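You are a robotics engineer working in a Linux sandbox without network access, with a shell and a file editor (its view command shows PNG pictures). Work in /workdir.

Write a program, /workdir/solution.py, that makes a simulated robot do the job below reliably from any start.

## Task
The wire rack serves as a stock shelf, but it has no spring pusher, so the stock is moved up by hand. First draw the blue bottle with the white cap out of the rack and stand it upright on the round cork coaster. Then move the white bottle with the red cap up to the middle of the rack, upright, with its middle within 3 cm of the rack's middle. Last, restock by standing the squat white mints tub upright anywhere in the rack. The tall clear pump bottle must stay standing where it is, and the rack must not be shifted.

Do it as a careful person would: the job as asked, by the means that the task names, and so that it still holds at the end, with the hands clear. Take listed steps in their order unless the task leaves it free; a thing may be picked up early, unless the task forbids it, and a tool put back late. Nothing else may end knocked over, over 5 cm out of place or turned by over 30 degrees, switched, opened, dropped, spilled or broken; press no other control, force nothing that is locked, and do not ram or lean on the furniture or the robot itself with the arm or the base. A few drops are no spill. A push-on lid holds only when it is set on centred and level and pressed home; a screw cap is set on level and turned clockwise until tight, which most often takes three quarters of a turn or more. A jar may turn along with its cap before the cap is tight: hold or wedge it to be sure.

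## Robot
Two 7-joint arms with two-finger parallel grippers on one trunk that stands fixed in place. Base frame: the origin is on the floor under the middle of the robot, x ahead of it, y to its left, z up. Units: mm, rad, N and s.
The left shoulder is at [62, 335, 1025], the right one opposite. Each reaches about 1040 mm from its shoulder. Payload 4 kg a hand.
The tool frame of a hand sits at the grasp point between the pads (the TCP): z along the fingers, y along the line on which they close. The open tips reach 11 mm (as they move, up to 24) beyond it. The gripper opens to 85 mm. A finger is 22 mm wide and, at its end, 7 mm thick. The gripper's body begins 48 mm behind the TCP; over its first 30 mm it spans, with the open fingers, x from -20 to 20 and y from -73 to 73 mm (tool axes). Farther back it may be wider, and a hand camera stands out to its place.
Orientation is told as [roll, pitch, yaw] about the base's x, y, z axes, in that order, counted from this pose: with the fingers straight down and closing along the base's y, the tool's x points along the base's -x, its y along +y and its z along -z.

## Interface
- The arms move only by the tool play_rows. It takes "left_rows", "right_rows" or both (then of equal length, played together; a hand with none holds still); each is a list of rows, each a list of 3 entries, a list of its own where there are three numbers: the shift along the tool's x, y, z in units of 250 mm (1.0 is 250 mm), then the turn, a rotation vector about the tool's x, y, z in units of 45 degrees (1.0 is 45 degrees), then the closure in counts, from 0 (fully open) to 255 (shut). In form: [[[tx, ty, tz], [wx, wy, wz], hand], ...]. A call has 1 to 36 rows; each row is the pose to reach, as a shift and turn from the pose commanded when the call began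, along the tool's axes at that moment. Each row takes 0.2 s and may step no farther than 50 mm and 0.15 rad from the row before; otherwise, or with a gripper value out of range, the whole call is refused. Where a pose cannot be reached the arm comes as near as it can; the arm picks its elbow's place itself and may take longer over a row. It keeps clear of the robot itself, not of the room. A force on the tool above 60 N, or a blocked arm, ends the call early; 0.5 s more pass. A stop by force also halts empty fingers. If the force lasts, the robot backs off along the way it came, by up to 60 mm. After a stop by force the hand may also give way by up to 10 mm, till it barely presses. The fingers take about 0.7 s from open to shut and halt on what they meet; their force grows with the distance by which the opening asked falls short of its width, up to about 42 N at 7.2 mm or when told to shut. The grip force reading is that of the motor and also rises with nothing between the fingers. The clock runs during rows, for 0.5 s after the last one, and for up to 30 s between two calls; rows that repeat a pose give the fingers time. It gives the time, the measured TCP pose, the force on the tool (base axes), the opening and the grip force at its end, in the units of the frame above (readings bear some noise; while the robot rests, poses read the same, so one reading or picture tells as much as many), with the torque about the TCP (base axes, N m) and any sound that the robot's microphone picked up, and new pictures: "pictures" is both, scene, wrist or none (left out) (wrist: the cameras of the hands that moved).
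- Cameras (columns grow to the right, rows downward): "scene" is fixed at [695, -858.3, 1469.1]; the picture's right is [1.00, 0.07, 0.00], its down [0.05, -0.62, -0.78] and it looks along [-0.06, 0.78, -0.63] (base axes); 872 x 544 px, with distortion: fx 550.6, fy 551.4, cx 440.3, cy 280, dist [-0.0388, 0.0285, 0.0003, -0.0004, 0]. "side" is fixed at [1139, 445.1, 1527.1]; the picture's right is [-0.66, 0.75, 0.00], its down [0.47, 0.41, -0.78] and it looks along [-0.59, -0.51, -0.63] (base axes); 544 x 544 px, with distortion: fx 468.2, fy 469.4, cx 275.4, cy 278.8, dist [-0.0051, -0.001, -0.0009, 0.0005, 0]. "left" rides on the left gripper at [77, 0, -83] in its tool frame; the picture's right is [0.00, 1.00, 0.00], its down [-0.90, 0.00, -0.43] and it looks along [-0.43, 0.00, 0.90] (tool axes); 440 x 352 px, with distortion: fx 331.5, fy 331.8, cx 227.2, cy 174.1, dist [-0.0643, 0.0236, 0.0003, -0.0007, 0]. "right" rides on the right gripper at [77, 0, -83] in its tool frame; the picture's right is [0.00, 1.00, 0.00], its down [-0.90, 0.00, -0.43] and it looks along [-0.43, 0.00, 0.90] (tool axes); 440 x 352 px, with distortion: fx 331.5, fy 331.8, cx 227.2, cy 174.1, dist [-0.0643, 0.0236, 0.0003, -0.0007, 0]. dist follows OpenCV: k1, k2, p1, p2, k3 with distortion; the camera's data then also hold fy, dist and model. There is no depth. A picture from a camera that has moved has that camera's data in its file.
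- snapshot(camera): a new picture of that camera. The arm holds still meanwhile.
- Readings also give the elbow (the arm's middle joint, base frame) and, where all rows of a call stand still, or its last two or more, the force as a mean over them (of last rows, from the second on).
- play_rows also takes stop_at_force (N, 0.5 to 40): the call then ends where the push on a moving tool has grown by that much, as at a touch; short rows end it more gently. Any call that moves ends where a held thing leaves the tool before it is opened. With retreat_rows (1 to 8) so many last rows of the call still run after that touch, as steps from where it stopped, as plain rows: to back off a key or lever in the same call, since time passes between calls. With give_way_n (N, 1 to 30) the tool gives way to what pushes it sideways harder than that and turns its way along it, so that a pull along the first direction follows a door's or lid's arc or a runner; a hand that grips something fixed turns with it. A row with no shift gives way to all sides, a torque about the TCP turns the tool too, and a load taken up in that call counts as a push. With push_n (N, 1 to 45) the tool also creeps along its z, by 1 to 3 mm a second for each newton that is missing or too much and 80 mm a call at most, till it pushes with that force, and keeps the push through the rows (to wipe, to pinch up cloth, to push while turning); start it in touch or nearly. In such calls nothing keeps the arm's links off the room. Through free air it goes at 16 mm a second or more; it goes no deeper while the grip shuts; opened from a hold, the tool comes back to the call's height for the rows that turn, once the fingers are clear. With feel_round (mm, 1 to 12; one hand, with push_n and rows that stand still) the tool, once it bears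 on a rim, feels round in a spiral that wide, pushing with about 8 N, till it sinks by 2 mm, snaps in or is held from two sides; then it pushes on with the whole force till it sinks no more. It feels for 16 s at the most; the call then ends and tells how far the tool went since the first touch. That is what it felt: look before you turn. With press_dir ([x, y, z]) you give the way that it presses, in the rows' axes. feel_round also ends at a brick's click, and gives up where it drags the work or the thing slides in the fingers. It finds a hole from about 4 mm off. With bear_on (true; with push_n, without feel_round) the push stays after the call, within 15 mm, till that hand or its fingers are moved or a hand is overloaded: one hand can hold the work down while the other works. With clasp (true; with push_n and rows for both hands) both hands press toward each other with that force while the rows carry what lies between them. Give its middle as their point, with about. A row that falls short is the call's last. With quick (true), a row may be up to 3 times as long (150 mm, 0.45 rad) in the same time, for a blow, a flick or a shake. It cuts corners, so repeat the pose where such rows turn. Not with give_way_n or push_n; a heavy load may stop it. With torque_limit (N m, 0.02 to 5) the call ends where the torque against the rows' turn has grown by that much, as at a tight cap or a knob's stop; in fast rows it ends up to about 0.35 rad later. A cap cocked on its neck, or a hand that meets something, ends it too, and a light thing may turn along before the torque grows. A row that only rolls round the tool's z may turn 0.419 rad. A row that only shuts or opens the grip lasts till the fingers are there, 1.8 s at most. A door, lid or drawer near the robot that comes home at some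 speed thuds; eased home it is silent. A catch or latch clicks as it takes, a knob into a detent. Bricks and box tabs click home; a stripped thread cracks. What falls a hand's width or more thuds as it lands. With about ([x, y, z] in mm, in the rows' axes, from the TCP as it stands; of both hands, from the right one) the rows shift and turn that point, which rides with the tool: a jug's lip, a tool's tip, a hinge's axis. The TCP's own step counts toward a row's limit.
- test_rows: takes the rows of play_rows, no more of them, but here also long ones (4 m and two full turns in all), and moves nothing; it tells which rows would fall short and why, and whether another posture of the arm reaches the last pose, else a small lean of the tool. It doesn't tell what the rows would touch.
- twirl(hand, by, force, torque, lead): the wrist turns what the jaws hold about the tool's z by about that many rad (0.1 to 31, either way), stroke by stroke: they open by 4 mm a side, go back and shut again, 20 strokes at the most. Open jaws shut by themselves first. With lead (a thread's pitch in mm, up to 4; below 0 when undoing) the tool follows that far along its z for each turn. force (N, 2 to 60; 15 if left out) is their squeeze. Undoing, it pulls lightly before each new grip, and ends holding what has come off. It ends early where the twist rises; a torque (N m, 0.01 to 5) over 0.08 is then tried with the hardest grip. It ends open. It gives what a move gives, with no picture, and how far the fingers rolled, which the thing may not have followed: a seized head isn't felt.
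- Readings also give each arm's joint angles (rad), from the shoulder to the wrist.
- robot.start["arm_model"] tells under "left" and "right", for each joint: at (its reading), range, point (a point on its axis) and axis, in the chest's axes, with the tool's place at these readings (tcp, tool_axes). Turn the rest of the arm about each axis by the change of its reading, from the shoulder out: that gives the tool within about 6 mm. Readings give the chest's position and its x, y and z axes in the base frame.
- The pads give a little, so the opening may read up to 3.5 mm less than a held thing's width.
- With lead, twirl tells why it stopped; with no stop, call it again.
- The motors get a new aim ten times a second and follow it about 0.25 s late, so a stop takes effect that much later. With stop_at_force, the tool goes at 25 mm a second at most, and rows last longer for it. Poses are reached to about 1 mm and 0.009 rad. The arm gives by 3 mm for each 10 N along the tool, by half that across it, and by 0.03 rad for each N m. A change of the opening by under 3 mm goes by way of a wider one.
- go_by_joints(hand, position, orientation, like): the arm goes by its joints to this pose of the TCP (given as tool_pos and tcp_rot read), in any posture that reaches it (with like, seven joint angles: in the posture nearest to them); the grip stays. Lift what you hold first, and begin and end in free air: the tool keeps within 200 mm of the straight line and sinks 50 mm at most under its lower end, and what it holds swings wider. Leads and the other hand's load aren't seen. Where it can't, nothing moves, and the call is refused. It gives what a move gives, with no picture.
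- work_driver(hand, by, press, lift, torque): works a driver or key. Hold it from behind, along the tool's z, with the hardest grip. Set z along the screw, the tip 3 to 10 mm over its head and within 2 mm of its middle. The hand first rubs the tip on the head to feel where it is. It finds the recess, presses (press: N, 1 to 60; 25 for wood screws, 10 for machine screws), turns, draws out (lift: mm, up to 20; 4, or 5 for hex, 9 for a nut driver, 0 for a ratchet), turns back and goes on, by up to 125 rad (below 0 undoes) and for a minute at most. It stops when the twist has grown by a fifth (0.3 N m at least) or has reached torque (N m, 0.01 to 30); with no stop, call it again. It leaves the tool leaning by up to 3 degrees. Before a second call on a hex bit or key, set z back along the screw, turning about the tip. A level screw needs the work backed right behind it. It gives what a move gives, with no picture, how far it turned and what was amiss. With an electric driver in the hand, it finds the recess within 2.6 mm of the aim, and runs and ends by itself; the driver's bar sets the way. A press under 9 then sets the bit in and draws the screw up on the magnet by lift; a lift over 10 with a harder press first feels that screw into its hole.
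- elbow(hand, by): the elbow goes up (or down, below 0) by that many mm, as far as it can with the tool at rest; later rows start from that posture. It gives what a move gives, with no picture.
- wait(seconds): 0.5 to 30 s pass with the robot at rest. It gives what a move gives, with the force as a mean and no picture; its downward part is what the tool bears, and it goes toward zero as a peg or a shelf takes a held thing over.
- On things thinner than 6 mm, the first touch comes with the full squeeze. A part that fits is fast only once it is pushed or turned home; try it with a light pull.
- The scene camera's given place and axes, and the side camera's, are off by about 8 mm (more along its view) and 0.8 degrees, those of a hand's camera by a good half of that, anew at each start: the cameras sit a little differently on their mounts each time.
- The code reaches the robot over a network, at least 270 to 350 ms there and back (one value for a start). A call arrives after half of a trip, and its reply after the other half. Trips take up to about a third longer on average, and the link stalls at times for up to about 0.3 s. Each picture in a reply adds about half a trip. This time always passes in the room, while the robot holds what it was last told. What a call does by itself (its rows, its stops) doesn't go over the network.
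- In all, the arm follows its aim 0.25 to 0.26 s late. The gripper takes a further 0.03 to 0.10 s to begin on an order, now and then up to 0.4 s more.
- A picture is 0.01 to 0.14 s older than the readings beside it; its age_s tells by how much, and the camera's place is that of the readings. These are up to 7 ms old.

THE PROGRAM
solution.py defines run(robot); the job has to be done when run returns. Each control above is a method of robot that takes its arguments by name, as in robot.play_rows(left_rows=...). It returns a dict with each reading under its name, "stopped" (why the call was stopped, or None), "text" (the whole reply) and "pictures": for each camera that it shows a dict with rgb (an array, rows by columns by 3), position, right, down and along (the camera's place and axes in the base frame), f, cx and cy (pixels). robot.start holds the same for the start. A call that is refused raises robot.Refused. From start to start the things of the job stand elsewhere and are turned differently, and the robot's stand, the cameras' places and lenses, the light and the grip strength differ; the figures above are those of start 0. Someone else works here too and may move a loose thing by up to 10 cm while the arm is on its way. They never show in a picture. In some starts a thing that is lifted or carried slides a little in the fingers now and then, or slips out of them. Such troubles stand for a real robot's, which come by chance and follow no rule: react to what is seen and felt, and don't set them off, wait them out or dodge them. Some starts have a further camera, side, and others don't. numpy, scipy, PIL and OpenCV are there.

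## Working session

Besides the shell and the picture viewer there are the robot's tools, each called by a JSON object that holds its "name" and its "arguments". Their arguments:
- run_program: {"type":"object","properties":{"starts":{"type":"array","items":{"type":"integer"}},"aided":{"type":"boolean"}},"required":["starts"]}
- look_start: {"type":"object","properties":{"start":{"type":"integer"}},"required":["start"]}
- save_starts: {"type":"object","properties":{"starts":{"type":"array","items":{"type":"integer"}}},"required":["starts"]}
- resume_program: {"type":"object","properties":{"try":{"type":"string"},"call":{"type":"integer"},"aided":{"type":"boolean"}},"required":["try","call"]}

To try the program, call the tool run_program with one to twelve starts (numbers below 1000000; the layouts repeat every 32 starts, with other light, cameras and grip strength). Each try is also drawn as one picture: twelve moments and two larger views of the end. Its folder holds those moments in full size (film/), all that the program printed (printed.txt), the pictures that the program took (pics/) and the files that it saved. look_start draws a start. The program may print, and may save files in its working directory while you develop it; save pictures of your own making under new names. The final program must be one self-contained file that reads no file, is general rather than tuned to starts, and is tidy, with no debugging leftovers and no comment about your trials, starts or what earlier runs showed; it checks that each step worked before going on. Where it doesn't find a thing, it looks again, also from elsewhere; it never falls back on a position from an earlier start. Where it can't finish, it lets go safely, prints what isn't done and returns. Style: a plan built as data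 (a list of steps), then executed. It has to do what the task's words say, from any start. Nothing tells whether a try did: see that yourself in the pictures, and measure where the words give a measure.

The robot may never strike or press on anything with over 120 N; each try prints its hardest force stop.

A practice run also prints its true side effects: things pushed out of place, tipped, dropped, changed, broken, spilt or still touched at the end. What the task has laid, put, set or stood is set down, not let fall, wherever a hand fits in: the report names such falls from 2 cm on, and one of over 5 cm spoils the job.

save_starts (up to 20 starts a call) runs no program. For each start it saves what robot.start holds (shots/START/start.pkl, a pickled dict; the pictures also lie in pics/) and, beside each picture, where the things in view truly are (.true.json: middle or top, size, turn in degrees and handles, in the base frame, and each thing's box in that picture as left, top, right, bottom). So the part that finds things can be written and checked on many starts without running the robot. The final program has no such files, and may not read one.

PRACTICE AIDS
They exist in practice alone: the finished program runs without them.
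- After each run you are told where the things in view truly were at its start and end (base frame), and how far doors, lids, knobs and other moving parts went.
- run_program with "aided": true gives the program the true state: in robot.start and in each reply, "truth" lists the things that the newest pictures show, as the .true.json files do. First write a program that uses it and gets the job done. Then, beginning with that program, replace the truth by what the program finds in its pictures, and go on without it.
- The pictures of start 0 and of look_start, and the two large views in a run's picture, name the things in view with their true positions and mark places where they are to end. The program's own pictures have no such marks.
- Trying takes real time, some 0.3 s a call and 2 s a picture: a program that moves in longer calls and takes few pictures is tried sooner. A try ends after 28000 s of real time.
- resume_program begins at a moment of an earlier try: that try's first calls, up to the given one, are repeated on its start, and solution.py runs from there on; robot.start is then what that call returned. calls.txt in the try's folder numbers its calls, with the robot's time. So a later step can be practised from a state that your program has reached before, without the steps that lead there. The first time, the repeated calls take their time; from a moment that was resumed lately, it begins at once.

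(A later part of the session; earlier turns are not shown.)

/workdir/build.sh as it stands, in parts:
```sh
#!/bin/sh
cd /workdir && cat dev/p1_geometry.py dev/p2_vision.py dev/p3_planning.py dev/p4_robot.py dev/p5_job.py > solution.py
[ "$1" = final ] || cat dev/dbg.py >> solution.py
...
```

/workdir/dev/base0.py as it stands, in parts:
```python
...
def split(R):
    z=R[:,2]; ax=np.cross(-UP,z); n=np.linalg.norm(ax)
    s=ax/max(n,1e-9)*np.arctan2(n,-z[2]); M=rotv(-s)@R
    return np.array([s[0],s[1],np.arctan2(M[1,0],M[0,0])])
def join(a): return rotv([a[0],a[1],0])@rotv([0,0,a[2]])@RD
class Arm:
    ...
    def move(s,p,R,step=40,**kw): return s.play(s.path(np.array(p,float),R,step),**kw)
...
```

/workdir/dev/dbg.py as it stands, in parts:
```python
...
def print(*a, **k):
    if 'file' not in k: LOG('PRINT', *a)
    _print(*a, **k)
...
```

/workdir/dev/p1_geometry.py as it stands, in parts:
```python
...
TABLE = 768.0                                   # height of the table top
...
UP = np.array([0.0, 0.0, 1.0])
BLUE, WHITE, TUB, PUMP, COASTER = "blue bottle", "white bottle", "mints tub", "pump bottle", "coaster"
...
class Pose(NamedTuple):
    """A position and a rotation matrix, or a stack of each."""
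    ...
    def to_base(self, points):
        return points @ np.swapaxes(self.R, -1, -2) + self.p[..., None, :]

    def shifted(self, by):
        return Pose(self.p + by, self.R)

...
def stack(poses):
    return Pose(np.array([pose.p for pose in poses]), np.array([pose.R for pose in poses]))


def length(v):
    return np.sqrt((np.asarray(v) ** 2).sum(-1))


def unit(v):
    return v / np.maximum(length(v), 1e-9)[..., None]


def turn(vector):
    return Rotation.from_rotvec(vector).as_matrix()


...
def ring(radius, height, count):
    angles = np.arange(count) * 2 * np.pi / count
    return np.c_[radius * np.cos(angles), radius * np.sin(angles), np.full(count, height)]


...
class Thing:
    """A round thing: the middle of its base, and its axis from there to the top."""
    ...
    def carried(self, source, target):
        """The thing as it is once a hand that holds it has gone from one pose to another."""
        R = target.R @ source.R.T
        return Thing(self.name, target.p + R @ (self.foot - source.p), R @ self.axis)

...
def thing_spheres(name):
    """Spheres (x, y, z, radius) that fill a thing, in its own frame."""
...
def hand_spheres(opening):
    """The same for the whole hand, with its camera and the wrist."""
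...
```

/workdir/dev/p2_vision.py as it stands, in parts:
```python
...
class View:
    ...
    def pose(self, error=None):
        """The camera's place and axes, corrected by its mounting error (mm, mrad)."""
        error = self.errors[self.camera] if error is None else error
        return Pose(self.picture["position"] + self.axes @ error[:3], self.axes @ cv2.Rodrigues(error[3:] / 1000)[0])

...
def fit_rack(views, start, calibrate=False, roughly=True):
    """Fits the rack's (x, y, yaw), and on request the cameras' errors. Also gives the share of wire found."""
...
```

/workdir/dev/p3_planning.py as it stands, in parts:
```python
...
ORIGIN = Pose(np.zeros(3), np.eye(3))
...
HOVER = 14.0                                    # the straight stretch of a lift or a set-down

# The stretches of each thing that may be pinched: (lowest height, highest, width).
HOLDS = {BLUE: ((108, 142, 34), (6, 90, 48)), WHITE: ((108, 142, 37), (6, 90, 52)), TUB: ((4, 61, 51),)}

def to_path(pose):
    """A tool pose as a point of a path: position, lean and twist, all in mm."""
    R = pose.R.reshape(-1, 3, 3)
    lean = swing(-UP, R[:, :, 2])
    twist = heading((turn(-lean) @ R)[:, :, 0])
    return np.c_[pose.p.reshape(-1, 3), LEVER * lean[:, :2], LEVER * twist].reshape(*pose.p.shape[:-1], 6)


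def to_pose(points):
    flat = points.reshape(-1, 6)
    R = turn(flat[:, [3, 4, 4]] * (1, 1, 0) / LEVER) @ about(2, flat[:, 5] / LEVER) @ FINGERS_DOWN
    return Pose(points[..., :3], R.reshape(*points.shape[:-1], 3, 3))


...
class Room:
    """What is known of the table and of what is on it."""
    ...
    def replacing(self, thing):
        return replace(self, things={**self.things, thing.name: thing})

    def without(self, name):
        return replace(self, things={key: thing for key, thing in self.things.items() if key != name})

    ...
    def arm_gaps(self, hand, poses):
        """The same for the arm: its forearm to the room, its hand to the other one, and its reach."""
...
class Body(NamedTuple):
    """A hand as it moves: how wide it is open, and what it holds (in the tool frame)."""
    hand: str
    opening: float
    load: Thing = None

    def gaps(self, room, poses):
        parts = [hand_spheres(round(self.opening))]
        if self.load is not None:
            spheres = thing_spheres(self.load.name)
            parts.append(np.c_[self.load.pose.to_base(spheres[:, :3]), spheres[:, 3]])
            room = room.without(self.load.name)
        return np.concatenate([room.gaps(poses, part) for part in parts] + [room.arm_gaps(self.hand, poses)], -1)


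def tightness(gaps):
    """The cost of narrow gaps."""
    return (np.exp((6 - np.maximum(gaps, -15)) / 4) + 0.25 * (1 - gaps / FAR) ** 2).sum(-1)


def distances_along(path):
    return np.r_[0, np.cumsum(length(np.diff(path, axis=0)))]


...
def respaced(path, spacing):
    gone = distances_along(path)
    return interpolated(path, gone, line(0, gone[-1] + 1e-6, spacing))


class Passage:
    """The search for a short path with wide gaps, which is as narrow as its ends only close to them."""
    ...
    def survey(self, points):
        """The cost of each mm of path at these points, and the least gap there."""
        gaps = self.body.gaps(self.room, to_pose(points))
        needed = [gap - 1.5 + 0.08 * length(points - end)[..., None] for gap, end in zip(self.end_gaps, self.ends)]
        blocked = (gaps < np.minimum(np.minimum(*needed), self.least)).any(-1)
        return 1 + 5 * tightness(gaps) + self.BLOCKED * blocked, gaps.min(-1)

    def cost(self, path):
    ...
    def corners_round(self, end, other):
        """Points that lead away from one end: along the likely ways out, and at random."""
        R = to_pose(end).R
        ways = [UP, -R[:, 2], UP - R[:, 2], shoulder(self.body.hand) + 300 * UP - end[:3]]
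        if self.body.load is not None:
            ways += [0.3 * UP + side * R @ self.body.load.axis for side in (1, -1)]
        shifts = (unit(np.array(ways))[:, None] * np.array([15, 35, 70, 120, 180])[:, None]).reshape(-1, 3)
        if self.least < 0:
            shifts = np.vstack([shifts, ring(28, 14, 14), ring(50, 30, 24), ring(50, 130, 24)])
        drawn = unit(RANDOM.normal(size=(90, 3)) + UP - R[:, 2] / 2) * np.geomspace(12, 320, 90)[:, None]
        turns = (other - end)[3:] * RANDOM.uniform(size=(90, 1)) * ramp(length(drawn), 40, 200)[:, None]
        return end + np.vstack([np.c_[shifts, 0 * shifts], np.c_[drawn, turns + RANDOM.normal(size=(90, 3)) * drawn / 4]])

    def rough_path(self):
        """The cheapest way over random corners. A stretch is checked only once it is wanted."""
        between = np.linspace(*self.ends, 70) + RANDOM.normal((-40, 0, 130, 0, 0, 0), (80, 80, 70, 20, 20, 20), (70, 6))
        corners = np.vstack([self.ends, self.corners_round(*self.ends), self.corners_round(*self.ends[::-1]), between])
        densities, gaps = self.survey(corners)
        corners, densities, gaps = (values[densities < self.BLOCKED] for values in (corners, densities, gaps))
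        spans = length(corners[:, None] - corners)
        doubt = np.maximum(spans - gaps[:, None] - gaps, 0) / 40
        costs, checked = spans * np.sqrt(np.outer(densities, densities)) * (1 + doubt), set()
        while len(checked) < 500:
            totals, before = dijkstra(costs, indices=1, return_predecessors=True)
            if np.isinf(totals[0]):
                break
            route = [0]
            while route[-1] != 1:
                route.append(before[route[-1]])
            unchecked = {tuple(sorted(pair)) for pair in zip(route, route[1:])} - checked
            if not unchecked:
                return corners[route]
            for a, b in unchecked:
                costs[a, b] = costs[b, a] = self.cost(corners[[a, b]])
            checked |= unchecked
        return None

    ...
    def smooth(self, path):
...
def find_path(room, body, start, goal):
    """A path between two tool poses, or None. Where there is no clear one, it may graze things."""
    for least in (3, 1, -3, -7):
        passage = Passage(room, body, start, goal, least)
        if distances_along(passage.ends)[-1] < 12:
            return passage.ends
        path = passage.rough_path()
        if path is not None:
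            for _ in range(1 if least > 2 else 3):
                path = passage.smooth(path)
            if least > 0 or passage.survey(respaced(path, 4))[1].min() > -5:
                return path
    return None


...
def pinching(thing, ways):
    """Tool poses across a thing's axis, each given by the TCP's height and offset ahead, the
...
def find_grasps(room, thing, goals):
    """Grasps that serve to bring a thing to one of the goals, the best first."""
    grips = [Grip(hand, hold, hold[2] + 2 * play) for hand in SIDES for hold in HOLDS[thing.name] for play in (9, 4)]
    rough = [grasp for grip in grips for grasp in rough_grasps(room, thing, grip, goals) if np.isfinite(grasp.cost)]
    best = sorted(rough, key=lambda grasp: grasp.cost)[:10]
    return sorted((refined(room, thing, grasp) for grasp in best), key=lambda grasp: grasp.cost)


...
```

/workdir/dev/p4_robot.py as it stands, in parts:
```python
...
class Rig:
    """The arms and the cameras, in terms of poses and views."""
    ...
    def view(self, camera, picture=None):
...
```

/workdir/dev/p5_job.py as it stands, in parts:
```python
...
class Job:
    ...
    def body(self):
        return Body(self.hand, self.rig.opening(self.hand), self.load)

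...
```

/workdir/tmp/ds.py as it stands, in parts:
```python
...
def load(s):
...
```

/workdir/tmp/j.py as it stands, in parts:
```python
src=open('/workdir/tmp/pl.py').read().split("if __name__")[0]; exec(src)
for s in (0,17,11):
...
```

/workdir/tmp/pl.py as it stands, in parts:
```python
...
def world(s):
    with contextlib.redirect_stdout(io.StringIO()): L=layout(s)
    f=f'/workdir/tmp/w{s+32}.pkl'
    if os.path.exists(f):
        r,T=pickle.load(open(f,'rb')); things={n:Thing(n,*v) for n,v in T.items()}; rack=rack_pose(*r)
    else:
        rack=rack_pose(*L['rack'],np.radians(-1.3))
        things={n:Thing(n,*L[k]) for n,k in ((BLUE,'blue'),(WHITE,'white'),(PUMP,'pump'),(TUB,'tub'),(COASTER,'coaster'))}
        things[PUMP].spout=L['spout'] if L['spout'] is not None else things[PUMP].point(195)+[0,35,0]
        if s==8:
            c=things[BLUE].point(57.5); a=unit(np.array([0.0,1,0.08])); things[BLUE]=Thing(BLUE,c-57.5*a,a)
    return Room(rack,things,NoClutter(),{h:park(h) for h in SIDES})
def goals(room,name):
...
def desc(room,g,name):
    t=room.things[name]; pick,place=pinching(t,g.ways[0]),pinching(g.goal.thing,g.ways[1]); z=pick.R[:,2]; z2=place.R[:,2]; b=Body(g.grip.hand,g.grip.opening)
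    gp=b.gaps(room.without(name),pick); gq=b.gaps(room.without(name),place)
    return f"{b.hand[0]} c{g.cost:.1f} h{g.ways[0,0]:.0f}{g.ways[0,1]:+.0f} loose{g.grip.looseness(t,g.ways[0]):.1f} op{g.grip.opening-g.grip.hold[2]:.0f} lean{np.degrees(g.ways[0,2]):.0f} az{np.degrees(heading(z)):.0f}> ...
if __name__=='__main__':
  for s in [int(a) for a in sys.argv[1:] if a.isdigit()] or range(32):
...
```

```bash
cd /workdir && python - <<'E'
def sub(f,a,b,n=1):
    s=open(f).read(); assert s.count(a)>=1,(f,a); open(f,'w').write(s.replace(a,b,n))
P3='dev/p3_planning.py'
sub(P3,'''    load: Thing = None

    def gaps(self, room, poses):
        parts = [hand_spheres(round(self.opening))]
        if self.load is not None:
            spheres = thing_spheres(self.load.name)
            parts.append(np.c_[self.load.pose.to_base(spheres[:, :3]), spheres[:, 3]])
            room = room.without(self.load.name)
        return np.concatenate([room.gaps(poses, part) for part in parts] + [room.arm_gaps(self.hand, poses)], -1)
''','''    load: Thing = None
    nudging: bool = False                       # it may rock a loose thing a little, to keep off the rack

    def gaps(self, room, poses):
        parts = [hand_spheres(round(self.opening))]
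        if self.load is not None:
            spheres = thing_spheres(self.load.name)
            parts.append(np.c_[self.load.pose.to_base(spheres[:, :3]), spheres[:, 3]])
            room = room.without(self.load.name)
        gaps = [room.gaps(poses, part) for part in parts]
        for part, give in zip(gaps, (5, 12) if self.nudging else ()):
            part[..., 3:] = np.maximum(part[..., 3:], 2 + (part[..., 3:] + give) * 4 / give)
        return np.concatenate(gaps + [room.arm_gaps(self.hand, poses)], -1)
''')
sub(P3,'''        if self.least < 0:
            shifts = np.vstack([shifts, ring(28, 14, 14), ring(50, 30, 24), ring(50, 130, 24)])
''','')
sub(P3,'''    def rough_path(self):''','''    def corners_tilted(self):
        """Points that tilt the load about its foot, out from under a wire, and then lift it."""
        start = to_pose(self.ends[0])
        foot, corners = start.to_base(self.body.load.foot[None])[0], []
        for way in ring(1, 0, 12):
            for tilt, shift, lift in ((0.09, 0, 3), (0.1, 4, 14), (0.05, 12, 35), (0.05, 14, 90), (0.1, 14, 130)):
                R = turn(tilt * np.cross(UP, way))
                corners.append(to_path(Pose(foot + R @ (start.p - foot) + shift * way + lift * UP, R @ start.R)))
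        return np.array(corners)

    def rough_path(self):''')
sub(P3,'''        densities, gaps = self.survey(corners)
''','''        if self.body.nudging:
            corners = np.vstack([corners, self.corners_tilted()])
        densities, gaps = self.survey(corners)
''')
sub(P3,'''Where there is no clear one, it may graze things."""
    for least in (3, 1, -3, -7):
        passage = Passage(room, body, start, goal, least)
''','''A wedged load may nudge other things."""
    for least, nudging in ((3, False), (2, False), (2, True), (0, True), (-2, True)):
        passage = Passage(room, body._replace(nudging=nudging and body.load is not None), start, goal, least)
''')
sub(P3,'''            for _ in range(1 if least > 2 else 3):
                path = passage.smooth(path)
            if least > 0 or passage.survey(respaced(path, 4))[1].min() > -5:
                return path
''','''            return passage.smooth(passage.smooth(path) if nudging else path)
''')
E
cat > tmp/hard2.py <<'E'
src=open('/workdir/tmp/pl.py').read().split("if __name__")[0]; exec(src)
_rp=Passage.rough_path
def rp(s):
    t=time.time(); r=_rp(s); print('  level',s.least,s.body.nudging,r is not None,round(time.time()-t,1)); return r
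Passage.rough_path=rp
for s in map(int,sys.argv[1:]):
    room=world(s); name=WHITE; room=room.replacing(goals(room,BLUE)[0].thing)
    L=lambda p:((p-room.rack.p)@room.rack.R).round(1)
    t=room.things[name]; g=find_grasps(room,t,goals(room,name))[0]; print(s,desc(room,g,name))
    pick,place=pinching(t,g.ways[0]),pinching(g.goal.thing,g.ways[1]); load=t.carried(pick,ORIGIN); b=Body(g.grip.hand,g.grip.hold[2],load)
    r=find_path(room,b,pick,place.shifted(HOVER*UP))
    if r is None: continue
    f=respaced(r,5)[[0,1,2,3,4,5,6,8,10,13,16,20,24,28,33]]; G=b.gaps(room,to_pose(f)); ip=3+list(room.without(name).things).index(PUMP)
    for q,gg in zip(f,G):
        c=load.carried(ORIGIN,to_pose(q)); print(L(c.foot),(np.degrees(c.axis[:2])).round(), 'hand rack/pump',gg[[1,ip]],'load table/rack/pump',gg[[7,8,7+ip]],'reach',gg[-1].round())
E
(python tmp/hard2.py 0 17 > tmp/o1.txt 2>&1 &); python tmp/hard2.py 11 26; sleep 3; cat tmp/o1.txt
```

```text
11 r c3.9 h142+1 loose0.9 op18 lean26 az15>16 ^ gap6.9/23.5 reach15/58
  level 3 False False 3.5
  level 2 False False 4.0
  level 2 True False 5.1
  level 0 True False 5.3
  level -2 True False 6.3
26 r c5.0 h146-1 loose1.6 op18 lean25 az10>1 ^ gap5.6/27.8 reach11/58
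  level 3 False False 2.7
  level 2 False False 3.5
  level 2 True False 4.9
  level 0 True False 4.7
  level -2 True False 5.4
0 r c7.8 h148+1 loose2.2 op18 lean20 az-4>-14 ^ gap2.1/37.0 reach5/58
  level 3 False False 3.1
  level 2 False False 3.6
  level 2 True False 5.9
  level 0 True False 6.7
  level -2 True False 6.5
17 r c15.6 h151-1 loose4.4 op18 lean33 az-7>-11 ^ gap-1.8/39.3 reach1/58
  level 3 False False 2.7
  level 2 False False 3.6
  level 2 True False 4.0
  level 0 True False 4.3
  level -2 True False 5.1
```

```bash
cd /workdir && cat > tmp/j.py <<'E'
src=open('/workdir/tmp/pl.py').read().split("if __name__")[0]; exec(src)
s=11
room=world(s); name=WHITE; room=room.replacing(goals(room,BLUE)[0].thing)
t=room.things[name]; g=find_grasps(room,t,goals(room,name))[0]; print(s,desc(room,g,name))
pick,place=pinching(t,g.ways[0]),pinching(g.goal.thing,g.ways[1]); load=t.carried(pick,ORIGIN); b=Body(g.grip.hand,g.grip.hold[2],load,True)
P=Passage(room,b,pick,place.shifted(HOVER*UP),0); C=P.corners_tilted()[30:35]
print(list(room.without(name).things)); print(P.end_gaps); print(b.gaps(room,to_pose(C))); print(P.survey(C)[0])
print([P.cost(np.array([a,c])) for a,c in zip(np.vstack([P.ends[0],C]),np.vstack([C,P.ends[1]]))])
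E
python tmp/j.py
```

```text
11 r c3.9 h142+1 loose0.9 op18 lean26 az15>16 ^ gap6.9/23.5 reach15/58
['blue bottle', 'pump bottle', 'mints tub', 'coaster']
[[60.  10.9 60.  60.  11.5 60.  60.   0.9 -1.8 60.  60.   9.  60.  60.  60.  60.  16.9]
 [60.  60.  60.  60.  33.8 60.  60.  23.4 13.5 60.  60.  30.  60.  60.  60.  60.  60. ]]
[[60.  19.4 60.  60.  -1.6 60.  60.   2.  -2.3 60.  60.   6.7 60.  60.  60.  60.  55.5]
 [60.  31.6 60.  60.  -1.2 60.  60.  12.8  2.9 60.  60.   5.2 60.  60.  60.  60.  60. ]
 [60.  50.4 60.  60.   5.5 60.  60.  34.9  4.8 60.  60.   3.8 60.  60.  60.  60.  41.5]
 [60.  60.  60.  60.  31.7 60.  60.  60.   6.  60.  60.   4.  60.  60.  60.  60.  26.1]
 [60.  60.  60.  60.  54.7 60.  60.  60.  24.6 60.  60.   6.4 60.  60.  60.  60.  33.1]]
[1000097.  1000053.7      25.6      17.        7.3]
[inf, inf, inf, np.float64(1160.8910013111586), np.float64(590.4989948298321), inf]
```

```bash
cd /workdir && python - <<'E'
def sub(f,a,b,n=1):
    s=open(f).read(); assert s.count(a)>=1,(f,a); open(f,'w').write(s.replace(a,b,n))
P3='dev/p3_planning.py'
sub(P3,'''        for part, give in zip(gaps, (5, 12) if self.nudging else ()):
            part[..., 3:] = np.maximum(part[..., 3:], 2 + (part[..., 3:] + give) * 4 / give)
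''','''        for part in gaps if self.nudging else ():
            part[..., 3:] = np.maximum(part[..., 3:], 6.5 + part[..., 3:] / 3)
''')
E
(python tmp/hard2.py 0 17 > tmp/o1.txt 2>&1 &); python tmp/hard2.py 11 26; sleep 3; cat tmp/o1.txt
```

```text
11 r c3.9 h142+1 loose0.9 op18 lean26 az15>16 ^ gap6.9/23.5 reach15/58
  level 3 False False 3.0
  level 2 False False 3.3
  level 2 True False 4.7
  level 0 True False 4.8
  level -2 True False 5.1
26 r c5.0 h146-1 loose1.6 op18 lean25 az10>1 ^ gap5.6/27.8 reach11/58
  level 3 False False 3.4
  level 2 False False 3.8
  level 2 True False 4.8
  level 0 True False 4.3
  level -2 True False 5.0
0 r c7.8 h148+1 loose2.2 op18 lean20 az-4>-14 ^ gap2.1/37.0 reach5/58
  level 3 False False 2.7
  level 2 False False 3.1
  level 2 True False 5.9
  level 0 True True 3.8
[129.  -83.7   0.7] [-4. -0.] hand rack/pump [20.5  2.1] load table/rack/pump [-1.3  1.   1.5] reach 7.0
[128.9 -81.8   3.5] [-5.  0.] hand rack/pump [23.6  0.7] load table/rack/pump [1.2 1.5 0. ] reach 11.0
[128.4 -79.5   5.8] [-5.  0.] hand rack/pump [26.5 -1.4] load table/rack/pump [ 3.2  0.7 -1.5] reach 16.0
[127.4 -77.3   8.2] [-6.  1.] hand rack/pump [29.6 -4. ] load table/rack/pump [ 5.4  0.1 -3.7] reach 21.0
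[125.9 -75.2  11.2] [-6.  1.] hand rack/pump [33.3 -4.2] load table/rack/pump [ 8.2  0.4 -5.7] reach 24.0
[123.6 -72.9  14.9] [-6.  1.] hand rack/pump [37.5 -1.7] load table/rack/pump [12.   2.2 -7.7] reach 24.0
[121.3 -69.4  18.4] [-6.  0.] hand rack/pump [41.6 -2. ] load table/rack/pump [15.6  2.7 -9. ] reach 23.0
[117.4 -61.   24.9] [-6. -1.] hand rack/pump [49.2 -3. ] load table/rack/pump [ 22.2   4.7 -11.2] reach 22.0
[114.  -52.1  30.8] [-5. -1.] hand rack/pump [55.4 -3. ] load table/rack/pump [ 28.2   7.  -10.7] reach 19.0
[107.1 -38.   38.1] [-5. -3.] hand rack/pump [60.  -3.5] load table/rack/pump [35.6  9.  -8.5] reach 17.0
[104.6 -22.9  46.5] [-4. -4.] hand rack/pump [60.   0.9] load table/rack/pump [43.5 11.3 -0.5] reach 15.0
[103.4  -3.4  58.1] [-5. -6.] hand rack/pump [60.   7.4] load table/rack/pump [54.4 20.1 13.3] reach 18.0
[97.6 15.4 65.8] [-6. -7.] hand rack/pump [60. 13.] load table/rack/pump [60.  20.1 21.3] reach 22.0
[85.3 29.3 69.4] [-6. -8.] hand rack/pump [60.  18.6] load table/rack/pump [60.  29.7 29.1] reach 32.0
[64.  36.7 65.7] [-6. -7.] hand rack/pump [60.  26.5] load table/rack/pump [60.  50.7 38. ] reach 46.0
17 r c15.0 h152-1 loose5.6 op18 lean33 az-1>1 ^ gap-0.4/37.4 reach3/58
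  level 3 False False 3.5
  level 2 False False 4.1
  level 2 True True 0.7
[124.9 -83.2   1.5] [0. 0.] hand rack/pump [22.8 -0.4] load table/rack/pump [ 0.9 -2.   4. ] reach 5.0
[125.1 -82.2   5.9] [-0.  0.] hand rack/pump [27.   0.8] load table/rack/pump [ 5.2 -1.9  3.5] reach 7.0
[121.6 -79.9   8.6] [-0. -0.] hand rack/pump [30.9 -1.3] load table/rack/pump [ 8.  -1.8  0. ] reach 9.0
[117.6 -77.   10.7] [-0. -1.] hand rack/pump [34.4 -2.3] load table/rack/pump [10.   0.1 -4. ] reach 11.0
[114.  -73.6  12.8] [-0. -1.] hand rack/pump [37.7 -1.4] load table/rack/pump [12.   1.8 -7.5] reach 13.0
[111.4 -70.1  15.4] [-0. -1.] hand rack/pump [41.3  1.5] load table/rack/pump [14.6  4.  -9.5] reach 14.0
[109.6 -66.3  18.3] [-0. -1.] hand rack/pump [44.7  0.7] load table/rack/pump [ 17.4   5.7 -11. ] reach 15.0
[107.5 -57.4  23.9] [-0. -2.] hand rack/pump [50.4 -1. ] load table/rack/pump [ 22.8   6.8 -11. ] reach 16.0
[106.1 -47.4  29. ] [-0. -2.] hand rack/pump [55.3 -1.5] load table/rack/pump [27.6  8.2 -8.5] reach 16.0
[104.5 -32.5  36.9] [-1. -4.] hand rack/pump [60.   0.4] load table/rack/pump [35.   9.5 -2.5] reach 17.0
[104.5 -18.5  45.3] [-1. -5.] hand rack/pump [60.   5.8] load table/rack/pump [42.9 11.6  6. ] reach 19.0
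[103.9  -2.6  58.1] [-2. -6.] hand rack/pump [60.  12.9] load table/rack/pump [55.2 19.1 18. ] reach 23.0
[95.3 13.4 66.9] [-3. -6.] hand rack/pump [60.  19.1] load table/rack/pump [60.  22.7 24.8] reach 30.0
[81.4 27.  68.2] [-3. -6.] hand rack/pump [60.  22.5] load table/rack/pump [60.  33.3 31.3] reach 40.0
[59.3 35.7 64.1] [-3. -6.] hand rack/pump [60.  30.2] load table/rack/pump [60.  54.9 39.6] reach 57.0
```

```bash
cd /workdir && python - <<'E'
import re
def sub(f,a,b,n=1):
    s=open(f).read(); assert s.count(a)>=1,(f,a); open(f,'w').write(s.replace(a,b,n))
P3='dev/p3_planning.py'
s=open(P3).read()
s=re.sub(r'    def corners_tilted.*?(?=    def rough_path)','',s,flags=re.S)
s=s.replace('''        if self.body.nudging:
            corners = np.vstack([corners, self.corners_tilted()])
''','')
s=re.sub(r'def find_path.*?(?=class Grip)','''def unhooking(room, body, start):
    """A thing that stands caught under a wire would take the rack along if it were just lifted.

    Gives the path that tilts it free about its foot and then raises it, or None if it is not caught."""
    if body.load is None:
        return None
    thing, spheres = body.load.carried(ORIGIN, start), thing_spheres(body.load.name)
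    lifts = stack([thing.pose.shifted(by * UP) for by in (0, 8, 16)])
    if thing.tilt > 0.3 or thing.foot[2] > TABLE + 9 or room.gaps(lifts, spheres)[:, 1].min() > -3:
        return None
    paths = []
    for way in ring(1, 0, 24):
        poses = [start]
        for tilt, shift, lift in UNHOOKING:
            R = turn(tilt * np.cross(UP, way))
            poses.append(Pose(thing.foot + R @ (start.p - thing.foot) + shift * way + lift * UP, R @ start.R))
        paths.append(to_path(stack(poses)))
    gaps = body._replace(nudging=True).gaps(room, to_pose(np.array(paths)))
    return paths[tightness(gaps).sum(-1).argmin()]


def find_path(room, body, start, goal):
    """A path between two tool poses, or None. It nudges things only where it has to."""
    lead_in, levels = unhooking(room, body, start), ((2, True), (0, True), (-2, True))
    if lead_in is None:
        lead_in, levels = to_path(start)[None], ((3, False), (1, False), *levels)
    for least, nudging in levels:
        passage = Passage(room, body._replace(nudging=nudging), to_pose(lead_in[-1]), goal, least)
        if distances_along(passage.ends)[-1] < 12:
            return np.vstack([lead_in, passage.ends[1]])
        path = passage.rough_path()
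        if path is not None:
            return np.vstack([lead_in[:-1], passage.smooth(path)])
    return None


''',s,flags=re.S)
s=s.replace('''
# The stretches of each''','''UNHOOKING = ((0.1, 0, 3), (0.1, 0, 8), (0.1, 3, 14), (0.1, 7, 24))      # tilt, shift and lift of a caught thing

# The stretches of each''')
open(P3,'w').write(s)
sub('tmp/pl.py',"    return Room(rack,things","""    if s in (11,17,26): things[WHITE]=Thing(WHITE,rack.to_base(np.array([[129,-83.7,0.7]]))[0],rack.R@unit(np.array([-.07,0,1])))
    return Room(rack,things""")
E
cat > tmp/j.py <<'E'
src=open('/workdir/tmp/pl.py').read().split("if __name__")[0]; exec(src)
for s in range(32):
    room=world(s); o=[]
    for n in (BLUE,WHITE):
        t=room.things[n]; g=room.gaps(stack([t.pose.shifted(by * UP) for by in (0, 8, 16,40,80)]),thing_spheres(n))[:,1]
        if t.tilt<0.6 and g.min()<3: o.append(f'{n[:2]} t{np.degrees(t.tilt):.0f} z{t.foot[2]-TABLE:.0f} {g}')
    if o: print(s,*o)
E
python tmp/j.py; (python tmp/hard2.py 0 17 > tmp/o1.txt 2>&1 &); python tmp/hard2.py 11; sleep 13; cat tmp/o1.txt
```

```text
0 bl t0 z-0 [ 1.6  4.9 11.4 32.3 52.6] wh t4 z1 [  1.   -2.   -6.6 -10.4 -12.6]
1 bl t0 z-0 [ 2.5  2.5  7.7 30.  52.2] wh t0 z-0 [ 0.7  0.7  6.7 29.6 50.2]
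2 bl t0 z-0 [ 1.   1.   6.8 29.7 55.9]
3 wh t10 z4 [-0.9  3.7 10.  32.6 45.6]
4 bl t0 z-0 [ 1.   1.   6.8 29.7 55.9] wh t0 z-0 [ 2.2  5.2 11.4 32.6 59.7]
5 bl t0 z-0 [ 0.3  0.3  6.5 29.5 43.9] wh t0 z-0 [ 1.   2.5  7.7 30.  42.5]
6 wh t0 z-0 [ 1.1  1.1  6.9 29.7 44.5]
7 wh t0 z-0 [ 1.1  1.1  6.9 29.7 44.5]
10 bl t0 z-0 [ 1.1  1.1  6.9 29.7 44.5] wh t0 z-0 [ 2.1  2.1  7.5 29.9 45.7]
11 bl t0 z-0 [ 2.   5.  11.3 32.  52.4] wh t4 z1 [  1.1  -1.9  -6.5 -10.3 -12.6]
12 bl t0 z-0 [ 2.5  2.5  7.7 30.  52.2] wh t0 z-0 [ 0.7  0.7  6.7 29.6 50.2]
13 wh t0 z-0 [ 1.1  1.1  6.9 29.7 44.5]
14 wh t0 z-0 [ 1.1  1.6  7.2 29.8 42.7]
15 bl t1 z-1 [ 2.5  2.5  7.8 30.  60. ] wh t0 z-0 [-0.2 -0.2 -0.2 -0.2  0.8]
16 bl t0 z-0 [ 1.   1.   6.8 29.7 55.9]
17 bl t0 z-0 [ 1.   4.3 10.8 32.  52.4] wh t4 z1 [  1.1  -1.9  -6.5 -10.3 -12.6]
18 bl t0 z-0 [ 1.1  1.1  6.9 29.7 44.5] wh t0 z-0 [ 2.1  2.1  7.5 29.9 45.7]
19 bl t0 z-0 [ 1.1  1.1  6.9 29.7 44.5] wh t0 z-0 [ 2.1  2.1  7.5 29.9 45.7]
22 bl t0 z-0 [ 1.   1.   6.8 29.7 55.9]
23 wh t0 z-0 [ 0.4  3.9 10.6 33.7 60. ]
24 wh t0 z0 [-0.1  0.8  7.3 30.4 50.2]
25 wh t1 z-1 [-0.6 -0.4  4.4  4.7  5.5]
26 wh t4 z1 [  1.1  -1.9  -6.5 -10.3 -12.6]
29 bl t1 z-1 [ 0.6  0.6  6.7 29.6 44.1]
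31 bl t0 z-0 [ 1.1  1.1  6.9 29.7 44.5] wh t0 z-0 [ 2.1  2.1  7.5 29.9 45.7]
11 r c6.0 h147+1 loose1.7 op18 lean19 az5>12 ^ gap4.3/33.6 reach9/58
  level 2 True True 0.4
[129.  -83.7   0.7] [-4.  0.] hand rack/pump [18.8  4.3] load table/rack/pump [-1.3  1.2  7.5] reach 11.0
[129.  -83.7   1.2] [-5. -1.] hand rack/pump [19.8  2.5] load table/rack/pump [-1.2  2.5  6.5] reach 18.0
[129.  -83.7   1.7] [-6. -2.] hand rack/pump [20.8  0.8] load table/rack/pump [-1.   2.4  6. ] reach 24.0
[129.  -83.7   2.4] [-6. -2.] hand rack/pump [22.  0.] load table/rack/pump [-0.8  2.3  5. ] reach 31.0
[129.  -83.7   3. ] [-7. -3.] hand rack/pump [23.4 -0.7] load table/rack/pump [-0.5  2.1  4. ] reach 37.0
[129.  -83.7   4.1] [-8. -4.] hand rack/pump [25.2 -0.5] load table/rack/pump [0.1 1.8 3.5] reach 43.0
[128.9 -83.8   9. ] [-8. -4.] hand rack/pump [29.5 -0.1] load table/rack/pump [5.  1.  3.3] reach 42.0
[126.  -86.8  18.1] [-8. -4.] hand rack/pump [39.4  1.5] load table/rack/pump [14.1  1.   1.5] reach 43.0
[122.  -90.3  26.3] [-8. -4.] hand rack/pump [48.9  2. ] load table/rack/pump [22.5  2.8 -0.5] reach 42.0
[112.3 -99.4  36. ] [-6. -3.] hand rack/pump [48.1  0. ] load table/rack/pump [32.8  8.5 -3. ] reach 37.0
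[ 105.5 -108.3   46.7] [-5. -2.] hand rack/pump [60.   6.1] load table/rack/pump [44.  10.2 -2.3] reach 33.0
[ 103.  -117.    64.9] [-5. -1.] hand rack/pump [60.  19.8] load table/rack/pump [60.  12.3  2. ] reach 30.0
[ 103.4 -119.4   84.4] [-6. -0.] hand rack/pump [60.  26.8] load table/rack/pump [60.  11.6  4.5] reach 27.0
[ 109.9 -126.2  102.5] [-7.  1.] hand rack/pump [60. 39.] load table/rack/pump [60.   9.5 14.2] reach 26.0
[ 115.9 -133.1  124.3] [-11.   3.] hand rack/pump [60.  53.8] load table/rack/pump [60.  18.6 25.5] reach 38.0
```

```bash
cd /workdir && sleep 20; cat tmp/o1.txt
```

```text
0 r c7.8 h148+1 loose2.2 op18 lean20 az-4>-14 ^ gap2.1/37.0 reach5/58
  level 2 True False 5.6
  level 0 True True 0.4
[129.  -83.7   0.7] [-4. -0.] hand rack/pump [20.5  2.1] load table/rack/pump [-1.3  1.   1.5] reach 7.0
[129.  -83.7   1.2] [-5. -1.] hand rack/pump [21.9  0.7] load table/rack/pump [-1.1  2.3  0.5] reach 14.0
[129.  -83.7   1.8] [-6. -2.] hand rack/pump [23.3 -2.2] load table/rack/pump [-1.   2.2 -0.5] reach 21.0
[129.  -83.7   2.4] [-6. -2.] hand rack/pump [24.9 -4.5] load table/rack/pump [-0.8  2.1 -1.5] reach 28.0
[129.  -83.7   3.1] [-7. -3.] hand rack/pump [26.5 -7. ] load table/rack/pump [-0.5  1.9 -2.5] reach 35.0
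[129.  -83.7   4.1] [-8. -4.] hand rack/pump [28.4 -8. ] load table/rack/pump [ 0.1  1.6 -3. ] reach 41.0
[128.9 -83.9   9.1] [-8. -4.] hand rack/pump [32.6 -7.1] load table/rack/pump [ 5.1  1.  -3. ] reach 40.0
[126.  -86.9  18.1] [-8. -4.] hand rack/pump [42.3 -4.5] load table/rack/pump [14.1  0.9 -5. ] reach 41.0
[122.  -90.5  25.9] [-8. -4.] hand rack/pump [50.7 -3. ] load table/rack/pump [22.1  2.7 -7.2] reach 40.0
[ 112.5 -100.2   33.6] [-6. -4.] hand rack/pump [49.1 -0.4] load table/rack/pump [30.3  6.6 -9. ] reach 35.0
[ 106.9 -109.5   44.8] [-5. -4.] hand rack/pump [59.6  5.2] load table/rack/pump [42.   9.1 -6.5] reach 30.0
[ 104.3 -116.2   62.2] [-5. -4.] hand rack/pump [60.  21.3] load table/rack/pump [59.1 10.3 -3. ] reach 29.0
[ 104.5 -120.    80.4] [-6. -5.] hand rack/pump [60.  32.2] load table/rack/pump [60.  10.3  0.5] reach 29.0
[ 110.2 -124.8   98.7] [-8. -5.] hand rack/pump [60.  43.6] load table/rack/pump [60.   8.   7.2] reach 31.0
[ 120.6 -134.7  119.2] [-11.  -4.] hand rack/pump [60. 60.] load table/rack/pump [60.  16.4 22.5] reach 42.0
17 r c23.3 h145+5 loose3.9 op8 lean29 az-8>31 ^ gap-3.5/26.5 reach1/58
  level 2 True True 0.7
[129.  -83.7   0.7] [-4.  0.] hand rack/pump [15.  -3.5] load table/rack/pump [-1.3  1.2  2.5] reach 3.0
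[129.  -83.7   1.2] [-5. -1.] hand rack/pump [16.7 -6. ] load table/rack/pump [-1.2  2.5  1.5] reach 10.0
[129.  -83.7   1.8] [-6. -2.] hand rack/pump [18.4 -7. ] load table/rack/pump [-1.   2.3  0.5] reach 16.0
[129.  -83.7   2.4] [-7. -2.] hand rack/pump [ 20.2 -10. ] load table/rack/pump [-0.8  2.2 -0.5] reach 23.0
[129.  -83.7   3.1] [-7. -3.] hand rack/pump [ 22. -12.] load table/rack/pump [-0.5  2.  -1.2] reach 29.0
[129.  -83.7   4.5] [-8. -4.] hand rack/pump [ 24.2 -10.5] load table/rack/pump [ 0.6  1.6 -2. ] reach 34.0
[128.8 -84.    9.4] [-8. -4.] hand rack/pump [28.1 -9.5] load table/rack/pump [ 5.5  1.1 -2. ] reach 34.0
[125.9 -87.   18.5] [-8. -4.] hand rack/pump [37.2 -5.5] load table/rack/pump [14.5  1.  -4.2] reach 35.0
[121.6 -90.4  26.4] [-8. -4.] hand rack/pump [45.8 -3.5] load table/rack/pump [22.7  3.  -6.5] reach 34.0
[112.8 -97.5  36. ] [-6. -4.] hand rack/pump [52.1  1.2] load table/rack/pump [32.6  7.7 -9. ] reach 29.0
[ 107.3 -106.2   46. ] [-5. -5.] hand rack/pump [46.9  6.9] load table/rack/pump [42.7  9.8 -7. ] reach 27.0
[ 103.9 -117.8   61.9] [-5. -5.] hand rack/pump [60.  20.2] load table/rack/pump [58.8 10.4 -1. ] reach 25.0
[ 105.1 -120.7   80.8] [-6. -5.] hand rack/pump [60.  36.6] load table/rack/pump [60.   9.8  2. ] reach 26.0
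[ 111.2 -125.3   98.1] [-9. -5.] hand rack/pump [60.  47.5] load table/rack/pump [60.   7.5  8.5] reach 35.0
[ 121.3 -133.1  119.1] [-13.  -4.] hand rack/pump [60. 60.] load table/rack/pump [60.  17.3 22.5] reach 47.0
```

```bash
cd /workdir && python - <<'E'
import re
def sub(f,a,b,n=1):
    s=open(f).read(); assert s.count(a)>=1,(f,a); open(f,'w').write(s.replace(a,b,n))
P3='dev/p3_planning.py'
s=open(P3).read()
s=re.sub(r'    paths = \[\]\n    for way in ring.*?(?=\n\ndef find_path)','''    options = []
    for way in ring(1, 0, 24):
        moves = [Pose(thing.foot + shift * way + lift * UP, turn(tilt * np.cross(UP, way))) for tilt, shift, lift in UNHOOKING]
        gaps = room.gaps(stack([Pose(move.p, move.R @ thing.pose.R) for move in moves]), spheres)[:, 1]
        options.append((gaps.sum(), [Pose(move.p + move.R @ (start.p - thing.foot), move.R @ start.R) for move in moves]))
    return to_path(stack([start] + max(options, key=lambda option: option[0])[1]))
''',s,flags=re.S)
open(P3,'w').write(s)
E
cat > tmp/rk.py <<'E'
import sys,pickle,glob,time,re
exec(''.join(open('/workdir/dev/'+f).read() for f in ('p1_geometry.py','p2_vision.py','p3_planning.py','p4_robot.py')))
np.set_printoptions(linewidth=200,suppress=True,precision=1)
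def views_of(entries):
    out=[]; errors=entries[-1][4]
    for n,cam,pic,rd,err,tr in entries:
        rig=Rig.__new__(Rig); rig.readings=rd; rig.errors=errors
        out.append(rig.view(cam,{**pic,'rgb':cv2.imdecode(pic['rgb'],1)}))
    return out
def looks(d):
    L=pickle.load(open(d+'/looks.pkl','rb')); G=[]
    for l in L:
        if l[1]=='scene': G.append([])
        G[-1].append(l)
    return G
if __name__=='__main__':
  for d in sys.argv[1:]:
    G=looks(d); m=re.search(r'rack \[ *([-\d.]+) +([-\d.]+) *\] ([-\d.]+)',open(d+'/log.txt').read()); r0=np.array([float(m[1]),float(m[2]),np.radians(float(m[3]))]); r=r0; print(d,r0*(1,1,57.3))
    for g in G[2:]:
        if len(g)>4: continue
        V=views_of(g); t=time.time(); a,sh=fit_rack(V,r,roughly=False); b,sh2=fit_rack(V,r); tr=g[-1][5].get('wire rack',{})
        print(g[0][0],(a-r0)*(1,1,57.3),round(sh,2),(b-r0)*(1,1,57.3),round(sh2,2),round(time.time()-t,1),tr.get('centre'),tr.get('yaw'),tr.get('tilt'))
        if sh2>0.3 and length((b-r)*(1,1,150))>3: r=b
E
python tmp/rk.py runs/008_start64 runs/008_start58 runs/008_start92 | cut -c1-120
```

```text
runs/008_start64 [ 766.6 -156.2   -1.4]
22 [-0.3 -0.   0. ] 0.71 [-0.3 -0.   0. ] 0.71 0.4 [767.0, -156.0, 823.0] -91.0 0
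31 [0.  0.  0.1] 0.76 [ 0.  -0.   0.1] 0.76 0.3 [767.0, -156.0, 823.0] -91.0 0
37 [0.1 0.  0. ] 0.77 [0.1 0.  0. ] 0.77 0.3 [767.0, -156.0, 823.0] -91.0 0
46 [0.2 0.1 0. ] 0.77 [0.2 0.1 0. ] 0.77 0.3 [767.0, -156.0, 823.0] -91.0 0
53 [0. 0. 0.] 0.74 [0. 0. 0.] 0.74 0.3 [767.0, -156.0, 823.0] -91.0 0
62 [1.3 0.8 0.8] 0.7 [1.3 0.8 0.8] 0.7 0.3 [768.0, -155.0, 823.0] -91.0 0
68 [1.1 0.8 0.7] 0.68 [1.1 0.8 0.7] 0.68 0.3 [768.0, -155.0, 823.0] -91.0 0
77 [1.8 0.6 0.7] 0.68 [1.8 0.7 0.7] 0.68 0.3 [768.0, -155.0, 823.0] -91.0 0
84 [1.6 0.6 0.7] 0.65 [1.6 0.6 0.7] 0.65 0.3 [768.0, -155.0, 823.0] -91.0 0
93 [1.4 0.5 0.8] 0.65 [1.4 0.5 0.8] 0.66 0.4 [768.0, -155.0, 823.0] -91.0 0
99 [1.6 0.3 0.7] 0.66 [1.6 0.3 0.7] 0.66 0.4 [768.0, -155.0, 823.0] -91.0 0
108 [1.8 0.7 0.7] 0.63 [1.8 0.7 0.7] 0.63 0.3 [768.0, -155.0, 823.0] -91.0 0
runs/008_start58 [ 766.  -192.3   -1.4]
22 [0.6 0.3 0.1] 0.66 [0.6 0.3 0. ] 0.66 0.4 [767.0, -192.0, 823.0] -91.0 0
31 [0.4 0.  0.1] 0.73 [0.4 0.  0.1] 0.73 0.3 [767.0, -192.0, 823.0] -91.0 0
37 [0.5 0.1 0.1] 0.73 [0.5 0.1 0.1] 0.73 0.3 [767.0, -192.0, 823.0] -91.0 0
46 [ 0.4 -0.   0.1] 0.73 [0.4 0.  0.1] 0.73 0.3 [767.0, -192.0, 823.0] -91.0 0
53 [-0.   0.   0.1] 0.66 [-0.   0.   0.1] 0.66 0.3 [767.0, -192.0, 823.0] -91.0 0
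61 [ -0.5 -14.   -3.7] 0.42 [ -0.6 -14.7  -3.8] 0.43 0.4 [767.0, -201.0, 828.0] -95.0 2
66 [  9.8 -15.9  -3.5] 0.37 [  8.1 -36.6  -3.3] 0.66 0.3 [775.0, -228.0, 823.0] -95.0 0
72 [  7.9 -39.   -2.1] 0.07 [  6.  -91.1  -3. ] 0.09 0.4 [797.0, -337.0, 823.0] -125.0 0
78 [  9.6 -33.8  -2.9] 0.07 [  7.  -94.1  -4.8] 0.1 0.5 [796.0, -338.0, 823.0] -126.0 0
87 [  8.2 -34.7  -2.1] 0.07 [  6.5 -82.5  -2.6] 0.08 0.4 [796.0, -338.0, 823.0] -126.0 0
94 [  9.7 -34.4  -2.7] 0.07 [  5.7 -92.   -1.8] 0.09 0.4 [796.0, -338.0, 823.0] -126.0 0
103 [  9.8 -36.8  -3. ] 0.06 [ 13.9 -66.2  -2.7] 0.07 0.4 [796.0, -336.0, 823.0] -126.0 0
109 [  9.4 -36.3  -3.3] 0.07 [ 16.5 -86.2   1.2] 0.07 0.4 [796.0, -336.0, 823.0] -126.0 0
118 [ 10.4 -37.   -2.2] 0.07 [ 11.5 -88.8  -2.2] 0.09 0.5 [796.0, -336.0, 823.0] -126.0 0
125 [ 11.4 -34.9  -3.3] 0.07 [  9.1 -86.9  -1.5] 0.09 0.5 [796.0, -336.0, 823.0] -126.0 0
135 [  6.5 -34.1  -3. ] 0.06 [ 18.2 -89.9  -0.5] 0.08 0.5 [794.0, -335.0, 823.0] -125.0 0
144 [  7.4 -36.4  -1.9] 0.06 [  8.7 -86.5  -2. ] 0.09 0.5 [794.0, -335.0, 823.0] -125.0 0
151 [  8.  -34.8  -2.6] 0.06 [  9.3 -79.   -1.4] 0.08 0.4 [794.0, -335.0, 823.0] -125.0 0
161 [  8.1 -35.7  -4. ] 0.06 [  2.3 -68.2   0.1] 0.07 0.5 [793.0, -334.0, 823.0] -125.0 0
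170 [  4.5 -33.5  -1.5] 0.07 [  5.6 -84.9  -3.5] 0.08 0.6 [793.0, -334.0, 823.0] -125.0 0
177 [  4.6 -38.8  -2.2] 0.06 [  9.6 -84.3  -3.2] 0.06 0.5 [793.0, -334.0, 823.0] -125.0 0
187 [  9.2 -34.5  -4.1] 0.05 [ 20.8 -85.8  -0.4] 0.06 0.5 [791.0, -332.0, 823.0] -123.0 0
196 [ 11.7 -32.4  -3.1] 0.06 [  7.1 -63.6  -1. ] 0.06 0.4 [791.0, -332.0, 823.0] -123.0 0
203 [  8.1 -34.7  -2.6] 0.05 [  6.6 -76.1  -3.1] 0.06 0.4 [791.0, -332.0, 823.0] -123.0 0
212 [  4.8 -38.6  -1.3] 0.07 [ -1.7 -81.5  -2.8] 0.1 0.5 [779.0, -318.0, 823.0] -119.0 0
219 [  7.8 -34.2  -3.9] 0.06 [ -3.3 -79.9  -3.4] 0.09 0.5 [779.0, -318.0, 823.0] -119.0 0
228 [  8.7 -36.8  -4.9] 0.06 [  0.3 -77.2  -2.5] 0.07 0.4 [779.0, -318.0, 823.0] -119.0 0
runs/008_start92 [ 822.1 -133.6   -1.3]
22 [-0.5  0.1 -0. ] 0.59 [-0.5  0.1  0. ] 0.59 0.5 [822.0, -134.0, 823.0] -91.0 0
31 [ 0.  -0.4  0.2] 0.69 [ 0.  -0.4  0.2] 0.69 0.2 [822.0, -135.0, 823.0] -91.0 0
37 [ 0.1 -0.4  0.2] 0.69 [ 0.1 -0.4  0.2] 0.69 0.2 [822.0, -135.0, 823.0] -91.0 0
46 [ 0.  -0.3  0.1] 0.69 [ 0.  -0.3  0.1] 0.69 0.3 [822.0, -135.0, 823.0] -91.0 0
53 [-0.5 -0.1  0.1] 0.6 [-0.5 -0.1  0.1] 0.6 0.5 [822.0, -135.0, 823.0] -91.0 0
59 [-0.1 -1.9 -0.7] 0.58 [-0.  -1.9 -0.7] 0.58 0.4 [822.0, -136.0, 823.0] -92.0 0
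67 [ 0.1 -1.8 -0.8] 0.7 [ 0.2 -1.8 -0.8] 0.7 0.3 [822.0, -136.0, 823.0] -92.0 0
74 [-0.1 -2.1 -0.7] 0.61 [-0.1 -2.1 -0.7] 0.61 0.4 [822.0, -136.0, 823.0] -92.0 0
80 [-0.1 -2.  -0.7] 0.63 [-0.1 -2.  -0.7] 0.64 0.5 [822.0, -136.0, 823.0] -92.0 0
88 [-0.2 -1.6 -0.6] 0.71 [-0.3 -1.6 -0.6] 0.71 0.3 [822.0, -136.0, 823.0] -92.0 0
95 [-0.5 -1.9 -0.6] 0.6 [-0.5 -1.9 -0.6] 0.6 0.5 [822.0, -136.0, 823.0] -92.0 0
104 [-0.3 -1.6 -0.5] 0.8 [-0.4 -1.7 -0.5] 0.8 0.3 [822.0, -136.0, 823.0] -92.0 0
110 [-0.3 -1.6 -0.5] 0.81 [-0.3 -1.6 -0.5] 0.8 0.3 [822.0, -136.0, 823.0] -92.0 0
119 [-0.4 -1.5 -0.5] 0.8 [-0.4 -1.5 -0.5] 0.8 0.3 [822.0, -136.0, 823.0] -92.0 0
126 [-0.4 -1.6 -0.5] 0.81 [-0.4 -1.6 -0.5] 0.81 0.2 [822.0, -136.0, 823.0] -92.0 0
135 [-0.4 -1.6 -0.5] 0.71 [-0.4 -1.6 -0.5] 0.72 0.3 [822.0, -136.0, 823.0] -92.0 0
141 [-0.4 -1.8 -0.5] 0.66 [-0.4 -1.8 -0.5] 0.66 0.3 [822.0, -136.0, 823.0] -92.0 0
150 [-0.3 -1.6 -0.6] 0.7 [-0.3 -1.6 -0.6] 0.7 0.3 [822.0, -136.0, 823.0] -92.0 0
157 [-0.7 -1.8 -0.6] 0.72 [-0.6 -1.8 -0.6] 0.72 0.3 [822.0, -136.0, 823.0] -92.0 0
166 [-0.6 -1.7 -0.5] 0.7 [-0.6 -1.7 -0.5] 0.7 0.3 [822.0, -136.0, 823.0] -92.0 0
172 [-0.9 -1.9 -0.4] 0.69 [-0.9 -1.9 -0.4] 0.69 0.3 [822.0, -136.0, 823.0] -92.0 0
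181 [-0.3 -1.6 -0.5] 0.63 [-0.3 -1.6 -0.5] 0.63 0.3 [822.0, -136.0, 823.0] -92.0 0
```

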